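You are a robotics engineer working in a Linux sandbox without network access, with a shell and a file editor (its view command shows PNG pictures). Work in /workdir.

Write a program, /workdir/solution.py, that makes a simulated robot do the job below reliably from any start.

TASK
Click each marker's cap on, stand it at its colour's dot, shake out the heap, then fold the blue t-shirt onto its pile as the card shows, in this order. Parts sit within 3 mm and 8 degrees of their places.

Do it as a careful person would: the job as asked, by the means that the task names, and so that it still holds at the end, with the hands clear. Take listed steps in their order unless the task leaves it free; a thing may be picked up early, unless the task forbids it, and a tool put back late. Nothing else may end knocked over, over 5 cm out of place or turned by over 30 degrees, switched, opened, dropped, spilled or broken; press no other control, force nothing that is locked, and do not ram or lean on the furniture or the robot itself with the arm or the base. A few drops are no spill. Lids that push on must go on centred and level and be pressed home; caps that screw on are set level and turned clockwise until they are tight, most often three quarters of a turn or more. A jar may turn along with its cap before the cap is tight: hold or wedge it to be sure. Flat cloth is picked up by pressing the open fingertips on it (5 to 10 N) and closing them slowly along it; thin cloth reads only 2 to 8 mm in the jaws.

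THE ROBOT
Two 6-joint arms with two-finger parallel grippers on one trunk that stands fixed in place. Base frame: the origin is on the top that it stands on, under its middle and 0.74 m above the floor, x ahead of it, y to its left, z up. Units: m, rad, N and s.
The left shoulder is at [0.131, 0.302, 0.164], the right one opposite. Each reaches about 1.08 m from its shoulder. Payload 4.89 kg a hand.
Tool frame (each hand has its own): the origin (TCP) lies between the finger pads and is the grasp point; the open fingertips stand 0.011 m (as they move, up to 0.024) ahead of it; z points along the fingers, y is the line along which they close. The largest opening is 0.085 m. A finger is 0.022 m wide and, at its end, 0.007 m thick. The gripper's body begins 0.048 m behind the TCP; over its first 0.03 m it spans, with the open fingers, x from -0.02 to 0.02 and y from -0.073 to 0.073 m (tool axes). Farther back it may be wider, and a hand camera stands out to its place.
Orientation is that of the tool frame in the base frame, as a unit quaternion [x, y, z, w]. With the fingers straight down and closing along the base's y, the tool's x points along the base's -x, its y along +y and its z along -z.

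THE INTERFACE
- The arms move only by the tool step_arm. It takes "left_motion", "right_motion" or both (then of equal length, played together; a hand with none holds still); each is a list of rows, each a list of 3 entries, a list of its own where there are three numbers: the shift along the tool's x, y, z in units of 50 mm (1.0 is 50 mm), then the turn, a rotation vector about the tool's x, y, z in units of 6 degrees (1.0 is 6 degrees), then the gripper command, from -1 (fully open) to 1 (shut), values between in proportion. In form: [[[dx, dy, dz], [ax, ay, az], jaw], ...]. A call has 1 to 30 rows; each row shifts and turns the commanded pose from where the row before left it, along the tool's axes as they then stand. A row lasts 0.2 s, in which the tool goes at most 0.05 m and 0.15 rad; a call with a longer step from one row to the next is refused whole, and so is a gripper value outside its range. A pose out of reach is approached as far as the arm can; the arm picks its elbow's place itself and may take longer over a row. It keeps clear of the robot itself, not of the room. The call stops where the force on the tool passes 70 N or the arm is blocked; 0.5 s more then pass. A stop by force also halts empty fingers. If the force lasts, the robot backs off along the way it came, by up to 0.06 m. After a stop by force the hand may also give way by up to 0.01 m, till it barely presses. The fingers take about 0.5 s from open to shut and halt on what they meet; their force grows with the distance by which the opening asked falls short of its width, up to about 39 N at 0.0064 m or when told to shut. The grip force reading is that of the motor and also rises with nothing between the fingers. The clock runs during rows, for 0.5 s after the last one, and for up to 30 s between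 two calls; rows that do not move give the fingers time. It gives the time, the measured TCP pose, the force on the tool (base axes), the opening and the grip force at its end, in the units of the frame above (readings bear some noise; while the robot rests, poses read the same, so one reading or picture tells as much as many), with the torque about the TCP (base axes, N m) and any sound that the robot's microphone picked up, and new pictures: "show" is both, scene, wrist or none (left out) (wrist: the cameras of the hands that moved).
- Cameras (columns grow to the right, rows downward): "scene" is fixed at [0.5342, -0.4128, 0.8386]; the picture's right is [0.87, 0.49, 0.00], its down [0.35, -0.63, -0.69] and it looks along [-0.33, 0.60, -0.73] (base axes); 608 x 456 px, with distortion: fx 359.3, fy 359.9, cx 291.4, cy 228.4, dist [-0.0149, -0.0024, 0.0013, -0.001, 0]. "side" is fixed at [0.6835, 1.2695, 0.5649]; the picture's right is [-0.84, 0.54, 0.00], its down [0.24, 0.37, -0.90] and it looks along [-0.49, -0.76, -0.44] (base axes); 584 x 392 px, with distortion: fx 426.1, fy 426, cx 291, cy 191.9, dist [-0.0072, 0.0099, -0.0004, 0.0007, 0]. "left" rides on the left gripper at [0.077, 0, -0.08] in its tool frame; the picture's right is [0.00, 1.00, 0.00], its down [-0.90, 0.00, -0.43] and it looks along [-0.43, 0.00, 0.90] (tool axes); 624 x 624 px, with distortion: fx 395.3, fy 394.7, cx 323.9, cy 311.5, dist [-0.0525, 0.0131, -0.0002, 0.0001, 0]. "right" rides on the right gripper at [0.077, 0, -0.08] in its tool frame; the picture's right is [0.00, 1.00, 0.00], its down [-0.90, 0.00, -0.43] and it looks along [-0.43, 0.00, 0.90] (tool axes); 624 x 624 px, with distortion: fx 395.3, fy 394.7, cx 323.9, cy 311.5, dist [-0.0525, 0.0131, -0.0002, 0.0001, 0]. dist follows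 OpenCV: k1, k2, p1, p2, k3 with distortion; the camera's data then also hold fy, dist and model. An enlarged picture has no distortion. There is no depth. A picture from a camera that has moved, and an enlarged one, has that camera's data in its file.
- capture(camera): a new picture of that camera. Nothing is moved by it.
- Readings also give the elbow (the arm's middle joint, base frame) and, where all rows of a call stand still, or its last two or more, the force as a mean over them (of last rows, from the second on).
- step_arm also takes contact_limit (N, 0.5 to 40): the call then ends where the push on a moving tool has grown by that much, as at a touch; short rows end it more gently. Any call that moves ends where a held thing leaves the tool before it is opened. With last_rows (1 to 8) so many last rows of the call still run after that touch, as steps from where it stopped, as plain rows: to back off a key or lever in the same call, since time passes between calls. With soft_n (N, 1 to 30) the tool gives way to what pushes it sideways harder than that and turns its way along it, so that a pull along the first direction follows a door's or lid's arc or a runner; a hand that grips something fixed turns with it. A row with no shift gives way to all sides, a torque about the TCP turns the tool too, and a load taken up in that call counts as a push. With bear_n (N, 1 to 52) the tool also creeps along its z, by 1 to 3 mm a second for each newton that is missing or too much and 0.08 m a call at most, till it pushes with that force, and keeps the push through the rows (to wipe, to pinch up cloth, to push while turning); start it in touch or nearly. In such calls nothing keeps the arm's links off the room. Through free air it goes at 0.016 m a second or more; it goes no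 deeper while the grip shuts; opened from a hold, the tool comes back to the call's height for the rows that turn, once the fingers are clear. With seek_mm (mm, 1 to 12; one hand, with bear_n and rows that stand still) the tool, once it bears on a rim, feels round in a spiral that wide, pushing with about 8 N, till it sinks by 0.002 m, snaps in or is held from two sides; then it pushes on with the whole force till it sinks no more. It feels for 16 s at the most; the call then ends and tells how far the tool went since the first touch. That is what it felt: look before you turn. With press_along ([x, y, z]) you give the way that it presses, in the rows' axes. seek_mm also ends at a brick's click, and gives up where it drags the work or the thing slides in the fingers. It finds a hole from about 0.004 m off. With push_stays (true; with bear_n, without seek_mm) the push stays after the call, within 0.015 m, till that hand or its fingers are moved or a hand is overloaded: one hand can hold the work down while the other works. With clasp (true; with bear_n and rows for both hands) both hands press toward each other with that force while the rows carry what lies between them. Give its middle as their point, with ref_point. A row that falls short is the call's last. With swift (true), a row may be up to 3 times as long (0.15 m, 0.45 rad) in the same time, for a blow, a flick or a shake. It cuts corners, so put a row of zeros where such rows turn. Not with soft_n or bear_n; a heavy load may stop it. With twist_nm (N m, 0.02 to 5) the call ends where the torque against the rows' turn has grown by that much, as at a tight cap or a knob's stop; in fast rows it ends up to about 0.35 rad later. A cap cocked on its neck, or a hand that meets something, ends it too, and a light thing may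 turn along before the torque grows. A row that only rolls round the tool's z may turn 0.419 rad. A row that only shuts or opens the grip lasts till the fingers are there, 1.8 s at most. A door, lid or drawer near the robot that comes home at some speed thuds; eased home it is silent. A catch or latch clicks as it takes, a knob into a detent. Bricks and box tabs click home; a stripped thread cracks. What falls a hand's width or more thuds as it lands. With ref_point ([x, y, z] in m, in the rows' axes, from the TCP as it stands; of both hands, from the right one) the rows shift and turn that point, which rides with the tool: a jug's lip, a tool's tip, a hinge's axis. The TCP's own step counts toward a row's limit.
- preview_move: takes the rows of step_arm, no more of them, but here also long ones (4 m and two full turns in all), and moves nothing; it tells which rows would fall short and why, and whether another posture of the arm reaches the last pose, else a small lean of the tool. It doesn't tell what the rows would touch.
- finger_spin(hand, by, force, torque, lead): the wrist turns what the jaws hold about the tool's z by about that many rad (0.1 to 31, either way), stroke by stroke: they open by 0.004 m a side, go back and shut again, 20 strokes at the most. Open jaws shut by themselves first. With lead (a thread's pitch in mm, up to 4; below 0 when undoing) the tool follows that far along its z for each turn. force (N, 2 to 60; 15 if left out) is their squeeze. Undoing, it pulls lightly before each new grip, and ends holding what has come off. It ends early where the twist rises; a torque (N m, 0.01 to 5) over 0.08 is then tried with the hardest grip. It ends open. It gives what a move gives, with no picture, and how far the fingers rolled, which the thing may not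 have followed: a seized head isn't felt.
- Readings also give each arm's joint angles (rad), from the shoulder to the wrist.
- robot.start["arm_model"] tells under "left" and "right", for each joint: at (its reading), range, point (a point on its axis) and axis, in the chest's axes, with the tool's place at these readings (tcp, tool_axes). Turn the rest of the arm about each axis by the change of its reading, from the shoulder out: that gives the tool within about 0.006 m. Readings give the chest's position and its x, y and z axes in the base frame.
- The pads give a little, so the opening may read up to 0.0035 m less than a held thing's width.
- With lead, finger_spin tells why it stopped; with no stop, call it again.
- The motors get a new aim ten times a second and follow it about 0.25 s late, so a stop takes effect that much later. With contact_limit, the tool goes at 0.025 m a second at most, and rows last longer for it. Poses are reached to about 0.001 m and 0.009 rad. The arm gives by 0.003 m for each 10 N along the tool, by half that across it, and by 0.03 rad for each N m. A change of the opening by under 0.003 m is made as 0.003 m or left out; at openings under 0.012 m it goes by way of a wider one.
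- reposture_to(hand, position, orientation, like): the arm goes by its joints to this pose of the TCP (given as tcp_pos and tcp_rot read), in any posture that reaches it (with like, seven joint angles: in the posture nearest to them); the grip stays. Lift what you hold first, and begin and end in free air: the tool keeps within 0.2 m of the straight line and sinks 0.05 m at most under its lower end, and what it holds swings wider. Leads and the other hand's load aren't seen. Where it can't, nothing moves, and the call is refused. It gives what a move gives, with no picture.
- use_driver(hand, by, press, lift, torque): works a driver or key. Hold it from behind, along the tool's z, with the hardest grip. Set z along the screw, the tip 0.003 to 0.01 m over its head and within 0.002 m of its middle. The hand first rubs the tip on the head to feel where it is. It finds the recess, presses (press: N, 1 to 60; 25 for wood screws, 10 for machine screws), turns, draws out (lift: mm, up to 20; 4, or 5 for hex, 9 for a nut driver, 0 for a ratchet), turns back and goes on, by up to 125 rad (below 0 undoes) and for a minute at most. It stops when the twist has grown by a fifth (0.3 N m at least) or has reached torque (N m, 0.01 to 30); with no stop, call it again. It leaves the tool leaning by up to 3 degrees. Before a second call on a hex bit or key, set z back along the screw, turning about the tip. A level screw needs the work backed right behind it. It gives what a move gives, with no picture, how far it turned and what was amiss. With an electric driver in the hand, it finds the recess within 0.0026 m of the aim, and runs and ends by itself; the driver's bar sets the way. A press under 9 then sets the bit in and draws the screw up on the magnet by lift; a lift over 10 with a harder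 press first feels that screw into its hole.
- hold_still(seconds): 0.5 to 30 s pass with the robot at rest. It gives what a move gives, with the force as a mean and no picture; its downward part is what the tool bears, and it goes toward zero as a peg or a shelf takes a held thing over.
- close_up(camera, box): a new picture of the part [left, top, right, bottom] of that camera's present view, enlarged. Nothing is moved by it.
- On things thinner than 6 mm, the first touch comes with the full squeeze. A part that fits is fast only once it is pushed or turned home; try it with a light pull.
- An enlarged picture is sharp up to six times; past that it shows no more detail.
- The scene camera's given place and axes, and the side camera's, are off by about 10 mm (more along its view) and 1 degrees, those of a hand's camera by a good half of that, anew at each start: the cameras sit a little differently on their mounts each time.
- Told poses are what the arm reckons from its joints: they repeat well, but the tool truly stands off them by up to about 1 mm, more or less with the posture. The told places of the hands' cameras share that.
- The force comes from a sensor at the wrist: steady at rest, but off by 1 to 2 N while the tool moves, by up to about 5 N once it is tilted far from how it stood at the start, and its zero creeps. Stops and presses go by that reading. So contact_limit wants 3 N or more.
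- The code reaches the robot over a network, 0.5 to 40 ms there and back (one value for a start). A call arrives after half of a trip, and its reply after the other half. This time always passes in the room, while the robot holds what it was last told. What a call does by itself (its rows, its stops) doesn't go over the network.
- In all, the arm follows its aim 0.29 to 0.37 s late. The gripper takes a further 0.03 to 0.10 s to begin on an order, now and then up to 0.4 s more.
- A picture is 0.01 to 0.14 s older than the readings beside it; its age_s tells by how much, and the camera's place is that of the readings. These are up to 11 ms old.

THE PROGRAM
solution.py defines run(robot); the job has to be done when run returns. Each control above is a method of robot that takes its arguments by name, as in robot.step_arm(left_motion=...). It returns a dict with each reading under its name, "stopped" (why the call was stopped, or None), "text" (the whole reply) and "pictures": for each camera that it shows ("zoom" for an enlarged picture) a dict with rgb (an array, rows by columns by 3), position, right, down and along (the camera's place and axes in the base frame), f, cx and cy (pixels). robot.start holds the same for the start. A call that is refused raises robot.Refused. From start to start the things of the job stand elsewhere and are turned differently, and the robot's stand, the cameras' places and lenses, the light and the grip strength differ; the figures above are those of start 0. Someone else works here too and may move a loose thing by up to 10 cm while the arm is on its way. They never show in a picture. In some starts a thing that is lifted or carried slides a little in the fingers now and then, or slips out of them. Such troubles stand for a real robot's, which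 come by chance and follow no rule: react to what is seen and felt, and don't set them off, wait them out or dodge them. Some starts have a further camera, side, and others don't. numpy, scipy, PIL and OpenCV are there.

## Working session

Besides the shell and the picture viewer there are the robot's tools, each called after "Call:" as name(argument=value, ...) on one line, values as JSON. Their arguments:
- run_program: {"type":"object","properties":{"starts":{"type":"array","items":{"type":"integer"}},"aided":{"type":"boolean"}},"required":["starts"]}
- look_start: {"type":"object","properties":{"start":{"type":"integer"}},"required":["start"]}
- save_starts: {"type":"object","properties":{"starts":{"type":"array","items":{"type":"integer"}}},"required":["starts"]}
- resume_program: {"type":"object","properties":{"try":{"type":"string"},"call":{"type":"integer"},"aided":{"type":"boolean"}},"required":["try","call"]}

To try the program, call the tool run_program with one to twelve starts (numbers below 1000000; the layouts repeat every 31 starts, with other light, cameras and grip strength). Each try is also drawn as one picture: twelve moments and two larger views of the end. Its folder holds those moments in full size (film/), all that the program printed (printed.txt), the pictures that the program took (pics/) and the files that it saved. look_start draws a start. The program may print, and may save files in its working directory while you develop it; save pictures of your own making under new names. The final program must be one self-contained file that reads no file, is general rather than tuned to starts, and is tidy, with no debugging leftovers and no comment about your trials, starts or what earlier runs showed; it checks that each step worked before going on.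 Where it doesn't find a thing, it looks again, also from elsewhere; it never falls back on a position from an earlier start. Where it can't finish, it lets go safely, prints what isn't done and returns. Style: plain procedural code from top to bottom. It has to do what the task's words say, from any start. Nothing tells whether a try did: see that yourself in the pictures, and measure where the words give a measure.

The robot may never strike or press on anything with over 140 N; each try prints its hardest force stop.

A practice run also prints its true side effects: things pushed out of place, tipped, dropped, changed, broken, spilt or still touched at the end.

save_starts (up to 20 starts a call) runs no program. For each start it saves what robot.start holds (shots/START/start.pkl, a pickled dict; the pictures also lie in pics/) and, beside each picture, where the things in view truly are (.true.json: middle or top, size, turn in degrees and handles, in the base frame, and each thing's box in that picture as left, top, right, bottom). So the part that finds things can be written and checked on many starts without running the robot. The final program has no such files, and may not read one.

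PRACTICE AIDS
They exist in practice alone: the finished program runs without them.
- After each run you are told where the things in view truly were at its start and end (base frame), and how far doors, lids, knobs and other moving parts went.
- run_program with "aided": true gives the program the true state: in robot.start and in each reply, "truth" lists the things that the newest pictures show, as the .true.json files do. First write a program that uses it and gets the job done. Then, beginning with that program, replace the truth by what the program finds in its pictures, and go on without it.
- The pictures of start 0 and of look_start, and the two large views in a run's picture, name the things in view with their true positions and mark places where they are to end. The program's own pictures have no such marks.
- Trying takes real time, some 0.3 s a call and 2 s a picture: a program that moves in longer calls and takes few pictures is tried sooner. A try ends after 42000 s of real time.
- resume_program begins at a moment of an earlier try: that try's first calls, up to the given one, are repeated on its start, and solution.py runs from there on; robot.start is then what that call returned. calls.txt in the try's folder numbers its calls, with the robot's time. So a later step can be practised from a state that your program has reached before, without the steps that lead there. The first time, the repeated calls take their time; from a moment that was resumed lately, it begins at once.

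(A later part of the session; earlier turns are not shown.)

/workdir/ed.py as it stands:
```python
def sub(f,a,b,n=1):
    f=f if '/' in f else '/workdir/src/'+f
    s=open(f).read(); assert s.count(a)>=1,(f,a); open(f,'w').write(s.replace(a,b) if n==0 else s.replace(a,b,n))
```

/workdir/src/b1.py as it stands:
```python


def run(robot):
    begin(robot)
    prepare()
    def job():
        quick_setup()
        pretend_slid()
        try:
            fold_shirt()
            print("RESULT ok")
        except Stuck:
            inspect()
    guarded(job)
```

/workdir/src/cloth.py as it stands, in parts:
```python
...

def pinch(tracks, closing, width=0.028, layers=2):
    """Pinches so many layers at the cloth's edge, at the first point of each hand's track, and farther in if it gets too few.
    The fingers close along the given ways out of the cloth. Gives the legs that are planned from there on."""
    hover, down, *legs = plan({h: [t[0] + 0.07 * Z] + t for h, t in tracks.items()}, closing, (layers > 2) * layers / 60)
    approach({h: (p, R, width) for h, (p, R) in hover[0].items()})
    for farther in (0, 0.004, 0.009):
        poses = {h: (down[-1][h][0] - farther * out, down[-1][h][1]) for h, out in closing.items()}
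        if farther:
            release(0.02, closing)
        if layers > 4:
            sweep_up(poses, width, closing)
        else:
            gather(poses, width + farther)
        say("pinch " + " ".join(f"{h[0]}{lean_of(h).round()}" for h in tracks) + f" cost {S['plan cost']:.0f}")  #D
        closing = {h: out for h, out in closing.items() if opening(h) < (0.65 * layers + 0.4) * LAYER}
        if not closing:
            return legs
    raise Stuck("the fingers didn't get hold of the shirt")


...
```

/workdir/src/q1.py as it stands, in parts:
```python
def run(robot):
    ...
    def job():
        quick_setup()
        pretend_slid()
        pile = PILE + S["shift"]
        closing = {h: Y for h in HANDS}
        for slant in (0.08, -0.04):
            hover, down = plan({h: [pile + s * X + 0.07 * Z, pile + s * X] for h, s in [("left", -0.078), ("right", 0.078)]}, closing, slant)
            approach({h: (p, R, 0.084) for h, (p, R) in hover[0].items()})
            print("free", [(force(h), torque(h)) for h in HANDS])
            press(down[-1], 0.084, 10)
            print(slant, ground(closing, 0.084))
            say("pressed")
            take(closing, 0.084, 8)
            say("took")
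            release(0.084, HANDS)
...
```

```bash
cd /workdir && sed -n 250,480p src/shirt.py; cat src/main.py; cat dev.sh; cat final.py
```

```text
    """A spot by which to lift the shirt, and the way out from it: its end toward the heading if it lies on the table,
    else its side on the pile, else the heap's edge."""
    points = m["points"] if m else np.zeros((0, 2))
    clear = np.linalg.norm(points - FOOT[:2], axis=1) > 0.24
    free = points[clear & (points[:, 1] > boxes()[0, 1, 1] + 0.035) & (points < S["table"][1] - 0.01).all(1)]
    if len(free) * CELL ** 2 > 0.003:
        return end_hold(m, at(free[(free @ flat(S["dice"].normal(heading, 15) * DEG)[:2]).argmax()], 0))
    if S.get("lifted"):
        top = pile_top().reshape(-1, 3)
        covered = top[top[:, 2] > PILE[2] + 0.005]
        if len(covered) > 0.12 * len(top):
            armpit = on_shirt(S["pile"], S["dice"].normal(-0.01, 0.01), -0.07, PILE[2])
            return at(covered[np.linalg.norm(covered - armpit, axis=1).argmin()], PILE[2] + 0.008), ways(S["pile"])[0]
    return find_heap()


def crease(u):
    """How far from the middle the sides are folded; the hem's end is narrower, so that it stays hidden under the chest."""
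    return 0.089 + 0.027 * u


def fold_side(m, lie, side):
    """Folds this side of the shirt, with its sleeve, onto the back; the inner side comes first. Gives the new map and lie."""
    up, out = ways(lie)[0], side * ways(lie)[1]
    (cuff, off_cuff), tracks = cuff_hold(m, lie, side, 0.33), {}
    for hand, spot, half, turn, pull, stroke in [("right", hem_hold(m, lie, side), crease(0), 0, -0.001, -out),
                                                 ("left", cuff, crease(0.33) + 0.009, 70 * side, 0.013, off_cuff - 2 * (off_cuff @ out) * out)]:
        flap = side * in_shirt(lie, spot)[1] - half
        arc = [np.r_[spot - across * flap * out + pull * up + (0.007 * across + high * flap) * Z, turn * across / 2] for across, high in [(1, 0.85), (2, 0)]]
        tracks[hand] = [spot] + stroked(arc, 0.03 * stroke)
    legs = pinch(tracks, {"right": out, "left": off_cuff})
    if not attempt(lay, legs, 0.025):
        release(0.03, HANDS)
    S["tag"] = "one" if side < 0 else "strip"  #D
    m = inspect(0.005)
    if m is None:
        raise Stuck("the shirt isn't on the table")
    u, w = outline([1, -1])[0].T
    lie, misses = refine(m, lie, np.c_[u, np.clip(w, 0.002 - crease(u), crease(u) - 0.002 + (side < 0))])
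    print("check", side, lie, f"{agreement(misses, 0.008):.2f} {agreement(misses, 0.015):.2f} {np.nanmin(misses):.3f} {np.nanmax(misses):.3f}")  #D
    if agreement(misses, 0.015) < 0.75 + 0.05 * side or np.nanmin(misses) < -0.024:
        raise Stuck("a side's fold isn't straight")
    return m, lie


def look_at_collar(lie):
    """Where the middle of the strip is at the level of its neck, as seen by the hands that hold up its hem."""
    views = sorted((glance(h, False) for h in HANDS), key=lambda v: abs(in_shirt(lie, v["place"])[1]))
    keep("dragged", views)  #D
    m = cloth_map(views, 0.005, (boxes()[0, 1, 1] + 0.005, np.inf))
    seen, miss = find_collar(m, lie) if m else (lie, 1)
    print("collar", in_shirt(lie, on_shirt(seen, NECK, 0)), seen[2] / DEG, miss, TRUTH[0] and in_shirt(lie, TRUTH[0]["neck"]))  #D
    if miss > 0.004:
        raise Stuck("the collar isn't seen")
    lie = np.r_[on_shirt((*on_shirt(seen, NECK, 0)[:2], lie[2]), -NECK, 0)[:2], lie[2]]
    sides = [in_shirt(lie, edge_at(m, on_shirt(lie, 0.425, s * crease(0.425)), s * ways(lie)[1], 0))[1] for s in (-1, 1)]
    print("sides", sides)  #D
    return on_shirt(lie, NECK, np.mean(sides) * (abs(np.ptp(sides) / 2 - crease(0.425)) < 0.012))


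def fold_hem(m, lie):
    """Draws the strip by its hem corners till its upper half lies across the pile, where both hands reach it, and folds the hem up to the collar.
    It halts on the way to look at the collar against the table. Gives the shirt's lie."""
    (up, out), pile, sides = ways(lie), S["pile"], {"right": -1, "left": 1}
    closing = {h: unit(s * out - up) for h, s in sides.items()}
    spots = {h: corner_at(m, on_shirt(lie, 0, s * crease(0)), closing[h], 0.06) - 0.014 * closing[h] for h, s in sides.items()}
    skew, across = (spots["left"] - spots["right"]) @ up / 2, {h: in_shirt(lie, spot)[1] for h, spot in spots.items()}

    def lie_at(neck, angle):
        return np.r_[(neck - NECK * flat(angle))[:2], angle]

    def tracks(now, turned, steps):
        return {h: [np.r_[on_shirt(now, u + s * skew * math.cos(2 * yaw * DEG), across[h], z), turned - s * (yaw - steps[0][2])] for u, z, yaw in steps]
                for h, s in sides.items()}

    halt, top = lie_at(on_shirt(pile, 0, 0.235), pile[2] - 88 * DEG), [(0.14, 0.205, 18), (0.27, 0.235, 45)]
    first = tracks(halt, (halt[2] - lie[2]) / DEG, [(0.35, 0.115, 0), (0.035, 0.12, 0), *top, (0.27, 0.075, 90), (0.27, 0.15, 90), (0.27, 0.075, 90)])
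    follow(pinch({h: [spot, at(spot - 0.02 * up, 0.07)] + first[h] for h, spot in spots.items()}, closing, 0.03, 4)[:5], 0.035)
    neck, hem = look_at_collar(halt), on_shirt(halt, 0.035, 0)
    way, reach, pull = unit(neck - hem), (np.linalg.norm(neck - hem) + 0.447) / 2, in_shirt(pile, neck)[1] - 0.073
    # A collar that lies off the line stays mostly off it while the strip is drawn on.
    course = unit(way + 3 * ways(halt)[0])
    drawn = lie_at(neck - pull * course, math.atan2(course[1], course[0]))
    if abs(in_shirt(pile, on_shirt(drawn, NECK, 0))[0]) > 0.045:
        raise Stuck("the shirt would miss the pile")
    back = tracks(halt, 0, [*top[::-1], (0.035, 0.12, 0)])
    over = tracks(drawn, (drawn[2] - halt[2]) / DEG, [top[1], *top, (0.37, 0.15, 80), (GRIP_LINE + 0.015, 0.075, 90)])
    farther = np.r_[neck - (pull + reach) * way - hem, 0]
    lay(plan({h: stroked(back[h][1:] + [back[h][-1] + farther] + over[h][1:], 0.016 * (ways(drawn)[0] + s * ways(drawn)[1])) for h, s in sides.items()}), 0.03)
    inspect_pile(0.062)  #D
    print("neck off", TRUTH[0] and np.array(in_shirt(drawn, TRUTH[0]["neck"])) - [NECK, 0], drawn[2] / DEG, reach, skew, across)  #D
    return drawn


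def turn_onto_pile(lie):
    """Lifts the folded shirt by hem and shoulders together, turns it and lays it face up on the pile, its collar over the others."""
    up, pile, tracks = ways(lie)[0], S["pile"], {}
    turn = (pile[2] - math.pi - lie[2]) / DEG
    for hand, w in (("left", 0.076), ("right", -0.076)):
        spot = on_shirt(lie, GRIP_LINE + 0.042, -w, PILE[2] + 0.001)
        turning = np.r_[on_shirt(pile, -0.07, -0.05, 0.30) + w * flat(lie[2] + (90 + turn / 2) * DEG), turn / 2]
        laying = [np.r_[on_shirt(pile, u, w, PILE[2] + z), turn] for u, z in LAYING]
        tracks[hand] = [spot, at(spot - 0.11 * up, 0.17), at(spot - 0.16 * up, 0.29), turning] + stroked(laying, 0.08 * ways(pile)[0] + 0.004 * Z)
    FILM.update(HANDS)  #D
    legs = pinch(tracks, {h: up for h in HANDS}, 0.084, 8)
    follow(legs[:4], 0.035)
    truth("hang")  #D
    lay(legs[4:], 0.025, 0.044)
    FILM.clear()  #D


def pat_down(spot):
    """Presses a bulge on the pile flat."""
    hover, down = plan({"right": [spot + 0.05 * Z, at(spot, PILE[2] + 0.006)]}, {"right": ways(S["pile"])[0]})
    approach({"right": (*hover[0]["right"], 0.025)})
    press(down[-1], 0.025, 8)
    release(0.025, ["right"])


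def check_pile():
    """Pats bulges down, and makes sure that the shirt covers the pile squarely and smoothly, with its print and collar on top."""
    m = inspect_pile(0.062)
    shown, (u, w) = find_print(m), in_shirt(S["pile"], m["points"])
    print("on pile", np.array([u.min(), u.max(), w.min(), w.max()]), shown is not None and shown - S["print"])  #D
    oblique()  #D
    if shown is None:
        raise Stuck("the shirt doesn't lie face up on the pile")
    along, across = np.subtract(in_shirt(S["pile"], shown), in_shirt(S["pile"], S["print"]))
    sticks_out = np.minimum(np.abs(w) - PILE_HALF[1] - 0.003, np.abs(w - across) - 0.12).max() > 0
    if abs(along - 0.015) > 0.022 or abs(across + 0.002) > 0.022 or np.abs(u).max() > PILE_HALF[0] + 0.02 or sticks_out:
        raise Stuck("the shirt doesn't lie square on the pile")
    for pats in (3, 2, 1, 0):
        top = pile_top()
        heights, level = top[..., 2], np.median(top[..., 2])
        print("heights", level, heights.max(), np.unravel_index(heights.argmax(), heights.shape), "low", np.percentile(heights[:-25], 3), "collar", heights[-20:, 50:-50].mean())  #D
        if heights.max() - level < 0.0135 or not pats:
            break
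        pat_down(top[heights == heights.max()][0])
    inspect_pile(0.062)  #D
    if np.percentile(heights[:-25], 3) < PILE[2] or heights.max() - level > 0.02 or heights[-20:, 50:-50].mean() > level:
        raise Stuck("the shirt doesn't lie smoothly on the pile")


def put_shirt_down():
    """Drapes a shirt that is still in hand on the free part of the table."""
    hand = next((h for h in HANDS if S["jaw"][h] == 1 and opening(h) > LAYER / 2 and tip_of(h)[2] > 0.07), None)
    release(0.03, [h for h in HANDS if h != hand])
    if hand:
        middle = vec(S["table"][1, 0] - 0.18, 0.33 + 0.7 * max(S["shift"][1], 0) if hand == "left" else 0.3, 0)
        end = middle + (0.3 * flat(100 * DEG) if hand == "left" else vec(-0.07, 0.05, 0))
        attempt(approach, {"right": (*rest(), OPEN)} if hand == "left" else {"left": ASIDE})
        for z, lifted in itertools.product((0.56, 0.46, 0.36, 0.2), (0.3, 0)):
            if attempt(lambda: go(*sum(plan({hand: [at(tip_of(hand), max(tip_of(hand)[2], lifted)), at(middle, z), at(end, 0.06)]}), []))):
                return


def flatness(m):
    """The shirt's lie, the share of its outline that is where it belongs if it lies spread face down, and the widest miss."""
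    edge, out = outline([1, -1])
    lie, misses = match(m, edge, out, ABOUT_AHEAD)
    misses = misses[~np.isnan(misses) & (on_shirt(lie, *edge.T)[:, :2] < S["table"][1] + 0.015).all(1)]
    face_down = find_print(m) is None and abs(lie[2] / DEG - 100) < 15
    return lie, face_down * ((-0.02 < misses) & (misses < 0.01)).sum() / max(len(misses), 100), misses.max(initial=0)


def lately(done, *steps):
    """The last of the steps that were done, as far back as they were of these kinds."""
    return list(itertools.takewhile(lambda step: step in steps, done[::-1]))


def next_steps(m, done):
    """The steps that would bring the shirt on, the best first, from how it lies and from what was done; each comes with what it has to know."""
    if m:
        lie, share, widest = flatness(m)
        print("open", lie, best_lie(), f"{share:.2f} print {9.0 * (find_print(m) is not None)}", *[f"| {s} {l[2] / DEG:.0f} {max(e, 0):.2f}" for s in (1, -1) for e, l in [find_side(m, s, ABOUT_AHEAD)]], f"rim {from_rim(lie):.3f}")  #D
        on_table = from_rim(lie) > 0.012 and on_shirt(lie, *HALF_SHIRT[5])[1] < S["table"][1, 1] + 0.03
        if on_table and share > max(0.85, 0.91 - 0.01 * done.count(spread)) and lately(done, fold, smooth).count(fold) < 2:
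            yield fold, m, lie
        if share > 0.58 + 0.15 * len(lately(done, smooth)) and widest < 0.07:
            yield smooth, m, lie
        for side in (1, -1) * (lately(done, spread, smooth, fold).count(spread) < 3 + (find_print(m) is not None)):
            clear, lie = find_side(m, side, ABOUT_AHEAD)
            if clear > 0 and 77 < lie[2] / DEG < 116:
                yield spread, m, lie, side
        # Hung by its inner sleeve, the shirt comes to lie with the loose half of its hem underneath, out of the fingers' way.
        for side, needed in [(-1, 0.45), (1, 0.3), (-1, 0.1), (1, 0.1)]:
            clear, lie = find_side(m, side, range(0, 360, 5))
            print("any", side, lie, clear)  #D
            if clear > needed:
                yield shake_out, *sleeve_hold(m, lie, side)


def fold(m, lie):
    for side in (-1, 1):
        m, lie = fold_side(m, lie, side)
    neck, miss = find_collar(m, lie)
    if miss < 0.0028 and abs(in_shirt(lie, on_shirt(neck, NECK, 0))[1]) > 0.018:
        raise Stuck("the collar isn't in the middle")
    find_pile()
    turn_onto_pile(fold_hem(m, lie))
    check_pile()


def fold_shirt():
    """Shakes the heap out, spreads the shirt and folds it; after each step it looks at what the shirt needs next.
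    A step that has left the shirt as it was isn't tried again."""
    find_pile()
    m, done, in_vain, began = None, [], [], S["last"]["time"]
    while len(in_vain) < 12:
        try:
            before, m = m, inspect() if in_vain else None
            if bool(m) != bool(before) or m and (m["body"] ^ before["body"]).sum() * CELL ** 2 > 0.0015:
                in_vain = []
            untried = ((step, *facts) for step, *facts in next_steps(m, done) if (step, facts[2:]) not in in_vain)
            step, *facts = next(untried, None) or (shake_out, *any_hold(m, 295 if len(lately(done, shake_out)) % 3 else 50))
            if S["last"]["time"] > began + PATIENCE[step is not shake_out]:
                break
            done, in_vain = done + [step], in_vain + [(step, facts[2:])]
            S["tag"] = {shake_out: "diag", spread: "flat", smooth: "flatter", fold: "x"}[step]  #D
            step(*facts)
            if step is fold:
                return
        except Stuck as trouble:
            print(f"Setback: {trouble}.")
            failed(trouble)  #D
            S["tag"] = "stuck"  #D
            in_vain.append(None)
            attempt(put_shirt_down)
            attempt(release, 0.04, HANDS)
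    raise Stuck("the shirt isn't folded")


def put_block_back():
    """Slides the marker block to where it stood at first, and looks whether the markers still stand in it."""
    approach({"left": ASIDE, "right": (*rest(), OPEN)})
    find_block()
    slide_block(np.zeros(3))
    for colour in COLOURS:
        if (colour, "standing") in S["rods"] and not stands(colour):
            del S["rods"][colour, "standing"]


def let_go():
    attempt(put_shirt_down)
    attempt(release, 0.04, HANDS)
    attempt(approach, {"left": ASIDE, "right": (*PARK["right"], OPEN)})


def run(robot):
    begin(robot)
    prepare()  #D
    folded = False
    if attempt(set_up_cameras) or attempt(set_up_cameras):
        attempt(place_markers)
        folded = not loose_markers() and attempt(fold_shirt)
        attempt(put_block_back)
        if folded and loose_markers():
            attempt(place_markers)
            attempt(put_block_back)
    for colour in loose_markers():
        print(f"Not done: the {colour} marker doesn't stand capped at its dot.")
    if not folded:
        print("Not done: the blue t-shirt isn't folded onto its pile.")
    let_go()
    print("RESULT", loose_markers(), folded, S["last"]["time"])  #D
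./mk.sh base.py kin.py cam.py dbg.py rods.py markers.py cloth.py see.py shirt.py ${1:-main.py}
import re,sys,subprocess
out=''
for f in 'base kin cam rods markers cloth see shirt main'.split():
    out+=''.join(l for l in open(f'/workdir/src/{f}.py') if not l.rstrip().endswith('#D'))
out=re.sub(r'\n{4,}','\n\n\n',out)
open('/workdir/solution.py','w').write(out)
compile(out,'solution.py','exec')
import ast,builtins
tree=ast.parse(out)
defs={n.id for n in ast.walk(tree) if isinstance(n,ast.Name) and isinstance(n.ctx,ast.Store)}|{n.name for n in ast.walk(tree) if isinstance(n,(ast.FunctionDef,ast.ClassDef,ast.ExceptHandler))}|{n.arg for n in ast.walk(tree) if isinstance(n,ast.arg)}|{(a.asname or a.name) for n in ast.walk(tree) if isinstance(n,(ast.Import,ast.ImportFrom)) for a in n.names}
uses={n.id for n in ast.walk(tree) if isinstance(n,ast.Name) and isinstance(n.ctx,ast.Load)}
print('undefined',uses-defs-set(dir(builtins)),'unused',defs-uses-{None,'_','run'},len(out.splitlines()),'lines')
```

```bash
cd /workdir && cp src/shirt.py src/shirt_v10.py && cp src/cloth.py src/cloth_v11.py && cat > e_.py <<'EOF'
from ed import sub
sub('cloth.py','def pinch(tracks, closing, width=0.028, layers=2):','def pinch(tracks, closing, width=0.028, slant=0.0, layers=2):')
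sub('cloth.py','closing, (layers > 2) * layers / 60)','closing, slant)')
sub('cloth.py','        if layers > 4:\n','        if layers > 2:\n')
sub('shirt.py','closing, 0.03, 4)[:5]','closing, 0.03, 0.067)[:5]')
sub('shirt.py','0.084, 8)','0.084, 0.133, 8)')
EOF
python e_.py && grep -n "pinch(" src/{cloth,shirt,dbg,b1,b4}.py && ./dev.sh b1.py && timeout 550 python dry2.py 4 13 3 2>&1 | tail -20; cat src/dbg.py | sed -n 1,184p
```

```text
src/cloth.py:160:def pinch(tracks, closing, width=0.028, slant=0.0, layers=2):
src/shirt.py:145:    follow(pinch({"left": [spot, free, at(free, 0.3), *turning]}, {"left": out}, 0.03))
src/shirt.py:164:    pinch({"right": [spot, at(spot, 0.22), slack["right"]]}, {"right": out})
src/shirt.py:214:    follow(pinch(tracks, {"right": side * ways(lie)[1], "left": off_cuff})[:3])
src/shirt.py:280:    legs = pinch(tracks, {"right": out, "left": off_cuff})
src/shirt.py:327:    follow(pinch({h: [spot, at(spot - 0.02 * up, 0.07)] + first[h] for h, spot in spots.items()}, closing, 0.03, 0.067)[:5], 0.035)
src/shirt.py:354:    legs = pinch(tracks, {h: up for h in HANDS}, 0.084, 0.133, 8)
!! pile pinch l[182.   0.] r[  2. -14.] cost 8
!! time 304.5
!! start 13
!! heap pinch l[286.   0.] cost 1
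!! tail pinch r[236. -15.] cost 1
!! diag pinch r[78. -0.] l[223.   0.] cost 21
!! flat pinch r[280. -15.] l[315.  58.] cost 26
!! one pinch r[280. -15.] l[ 65. -15.] cost 3
!! bare pinch r[145.  30.] l[235.  15.] cost 9
!! pile pinch l[182.   0.] r[  2. -14.] cost 6
!! time 315.0
!! start 3
!! heap pinch l[279.   0.] cost 1
!! tail pinch r[236. -15.] cost 4
!! diag pinch r[81. 15.] l[226.  15.] cost 27
!! flat pinch r[106.  15.] l[321.  45.] cost 26
!! one pinch r[106.  30.] l[71.  0.] cost 5
!! bare pinch r[151.  15.] l[241.  15.] cost 5
!! pile pinch l[182.   0.] r[  2. -14.] cost 6
!! time 284.7

import time as _time, os as _os, re as _re, builtins as _b
_T0 = _time.time()
_m = _re.search(r"start(\d+)", _os.getcwd())
START = int(_m.group(1)) if _m else int(_os.environ.get("START", 0))
np.set_printoptions(precision=3, suppress=True, linewidth=200)
_LOG = open("log.txt", "w") if _m else None


def print(*a, **k):
    _b.print(*a, file=_LOG, flush=True)


def say(tag=""):
    r = S["last"]
    print(f"[{tag}] t={r['time']} wall={_time.time() - _T0:.0f}", *[f"| {h[0]} {np.round(r[h + '_tcp_pos'], 3).tolist()} F{r[h + '_contact_force']} w{r[h + '_gripper_width']:.4f}" for h in HANDS])


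def shot(*cams):
    out = None
    for c in cams:
        r = S["robot"].capture(camera=c)
        for t in r.get("truth") or []:
            if t["name"] == "blue t-shirt":
                out = t
    if out:
        print("   truth", out["own_corners"], out["neck"], out["lies_open"], out["top_z"])
    return out


_call = call


def call(name, **kw):
    r = _call(name, **kw)
    extra = [l for l in r["text"].splitlines() if not _re.match(r"(time|left_|right_|chest|stopped in row|left joints|right joints|head pan|stops so far)", l)]
    if extra and _LOG:
        print("   ##", name, " | ".join(extra)[:300], [np.round(np.r_[r[h + "_tcp_pos"], r[h + "_tcp_rot"]], 3).tolist() for h in HANDS] if "meet" in r["text"] else "")
    return r


import pickle as _pickle
_count = [0]
_snap = snap
TRUTH = [None]


def snap(hand, tag=""):
    r = S["robot"].capture(camera=hand)
    v = view(r["pictures"][hand], hand)
    t = [t for t in r.get("truth") or [] if t["name"] == "blue t-shirt"]
    TRUTH[0] = t[0] if t else None
    v["truth"] = r.get("truth")
    if tag:
        _count[0] += 1
        if t:
            print("   truth", tag, t[0].get("own_corners"), t[0].get("neck"), t[0].get("lies_open"), t[0].get("top_z"))
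        if _LOG:
            _pickle.dump(dict(v=v, truth=TRUTH[0], shift=S["shift"], poses={h: pose(h) for h in HANDS}, all=r.get("truth")), open(f"v{_count[0]:02d}_{tag}.pkl", "wb"))
    return v


def fake_markers():
    for colour in COLOURS:
        S["rods"][colour, "standing"] = dict(kind="standing", colour=colour, length=0.142, centre=at(S["dots"][colour] - 0.0283 * X, 0.088), axis=Z)


def quick_setup():
    if _LOG:
        set_up_cameras()
    else:
        T = {t["name"]: t for t in S["robot"].start["truth"]}
        S["shift"] = at(np.array(T["class board"]["centre"][:2]) - [0.285, -0.002], 0)
        S["table"] = np.array([[-0.33, -0.63], [0.52, 0.80]]) + S["shift"][:2]
        S["dots"] = {c: vec(0.1475, 0.048 + 0.04 * k, 0.049) + S["shift"] for k, c in enumerate(COLOURS)}
        park("left"); park("right")
    fake_markers()


def keep(tag, views):
    _count[0] += 1
    t = TRUTH[0]
    say(tag)
    if t:
        print("   truth", tag, {k: v for k, v in t.items() if k not in ("name", "box", "centre")})
    if _LOG:
        _pickle.dump(dict(views=views, v=views and views[0], truth=t, shift=S["shift"], mount=S["mount"], poses={h: pose(h) for h in HANDS}), open(f"v{_count[0]:02d}_{tag}.pkl", "wb"))


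def resume_setup(path):
    d = _pickle.load(open("/workdir/runs/" + path, "rb"))
    S["shift"] = d["shift"]
    S["table"] = np.array([[-0.33, -0.63], [0.52, 0.80]]) + S["shift"][:2]
    for v in d["views"]:
        place, axes = v["told"]
        S["mount"][v["hand"]] = np.r_[axes.T @ (v["place"] - place), cv2.Rodrigues(axes.T @ v["axes"])[0].ravel()]
    S["mount"].update(d.get("mount", {}))
    S["dots"] = {c: vec(0.1475, 0.048 + 0.04 * k, 0.049) + S["shift"] for k, c in enumerate(COLOURS)}
    fake_markers()
    pretend_slid()
    for h in HANDS:
        S["jaw"][h] = 1.0 if opening(h) < 0.012 else jaw_of(opening(h))


def pretend_slid():
    S["block moved"] = -Y * max(0, S["shift"][1] - 0.01 - S["shift"][0] / 3)
    for rod in S["rods"].values():
        rod["centre"] = rod["centre"] + S["block moved"]


_FILM = []


def film(tag, cams=HANDS, box=(130, 190, 520, 580)):
    if not _LOG or not cams:
        return
    for c in sorted(cams, key=str):
        if c in HANDS:
            im = S["robot"].capture(camera=c)["pictures"][c]["rgb"][box[1]:box[3], box[0]:box[2]]
        else:
            im = S["robot"].close_up(camera=c[0], box=list(c[1]))["pictures"]["zoom"]["rgb"]
        im = cv2.resize(np.ascontiguousarray(im[:, :, ::-1]), (260, 260), interpolation=cv2.INTER_AREA)
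        cv2.putText(im, f"{tag} {c[0]}"[:30], (3, 14), 0, 0.45, (0, 255, 255), 1)
        _FILM.append(im)
    n = 6
    rows = _FILM + [np.zeros_like(_FILM[0])] * (-len(_FILM) % n)
    cv2.imwrite("sheet.png", np.vstack([np.hstack(rows[i:i + n]) for i in range(0, len(rows), n)]))


RUN = int(_re.search(r"runs/(\d+)", _os.getcwd()).group(1)) if _m else int(_os.environ.get("RUN", 0))


def old_map(path, z=0.003):
    resume_setup(path)
    return cloth_map(_pickle.load(open("/workdir/runs/" + path, "rb"))["views"], z)


def guarded(f):
    try:
        f()
    except Exception as e:
        import traceback
        print("CRASH", traceback.format_exc()[-700:])
        say("end")


def truth(tag, hand="left"):
    snap(hand)
    t = TRUTH[0]
    print("   truth", tag, *(f"{h[0]} {tip_of(h)} {lean_of(h).round()}" for h in HANDS), *([t["own_corners"][:2], t["neck"], t["top_z"], t["corners"]] if t else []))


def oblique():
    approach({"right": lookout("right", vec(0.35, 0.081, 0.06) + S["shift"], 0.36, (100, 120, 80), ASIDE, (65, 55))})
    v = snap("right")
    if _LOG:
        cv2.imwrite("oblique.png", v["rgb"][:, :, ::-1])


def more_views(tag):
    views = []
    for heading, tilt in [(180, 25), (150, 12), (105, 25)]:
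        approach({"right": lookout("right", vec(0.35, 0.081, 0.06) + S["shift"], 0.33, (heading, heading + 15), ASIDE, (tilt, tilt + 10))})
        views.append(glance("right", False))
    keep(tag, views)


def failed(e):
    import traceback
    print("STUCK", e, [f.name for f in traceback.extract_tb(e.__traceback__)][1:], S["last"]["time"])


def true_rods(tag):
    r = S["robot"].capture(camera="scene")
    print("   true", tag, *[f"{t['name']} {t['centre']} {t.get('tilt')}" for t in r.get("truth") or [] if "marker" in t["name"]], sep=" | ")


V = {"facing": float(_os.environ.get("FACING", 75))}


def prepare():
    S["dice"] = np.random.default_rng(START)
    global PATIENCE
    PATIENCE = 620, 860
```

```bash
cd /workdir && python final.py && cp solution.py tmp/final_084.py && grep -c "#D" solution.py
```

```text
undefined set() unused set() 1842 lines
0
```

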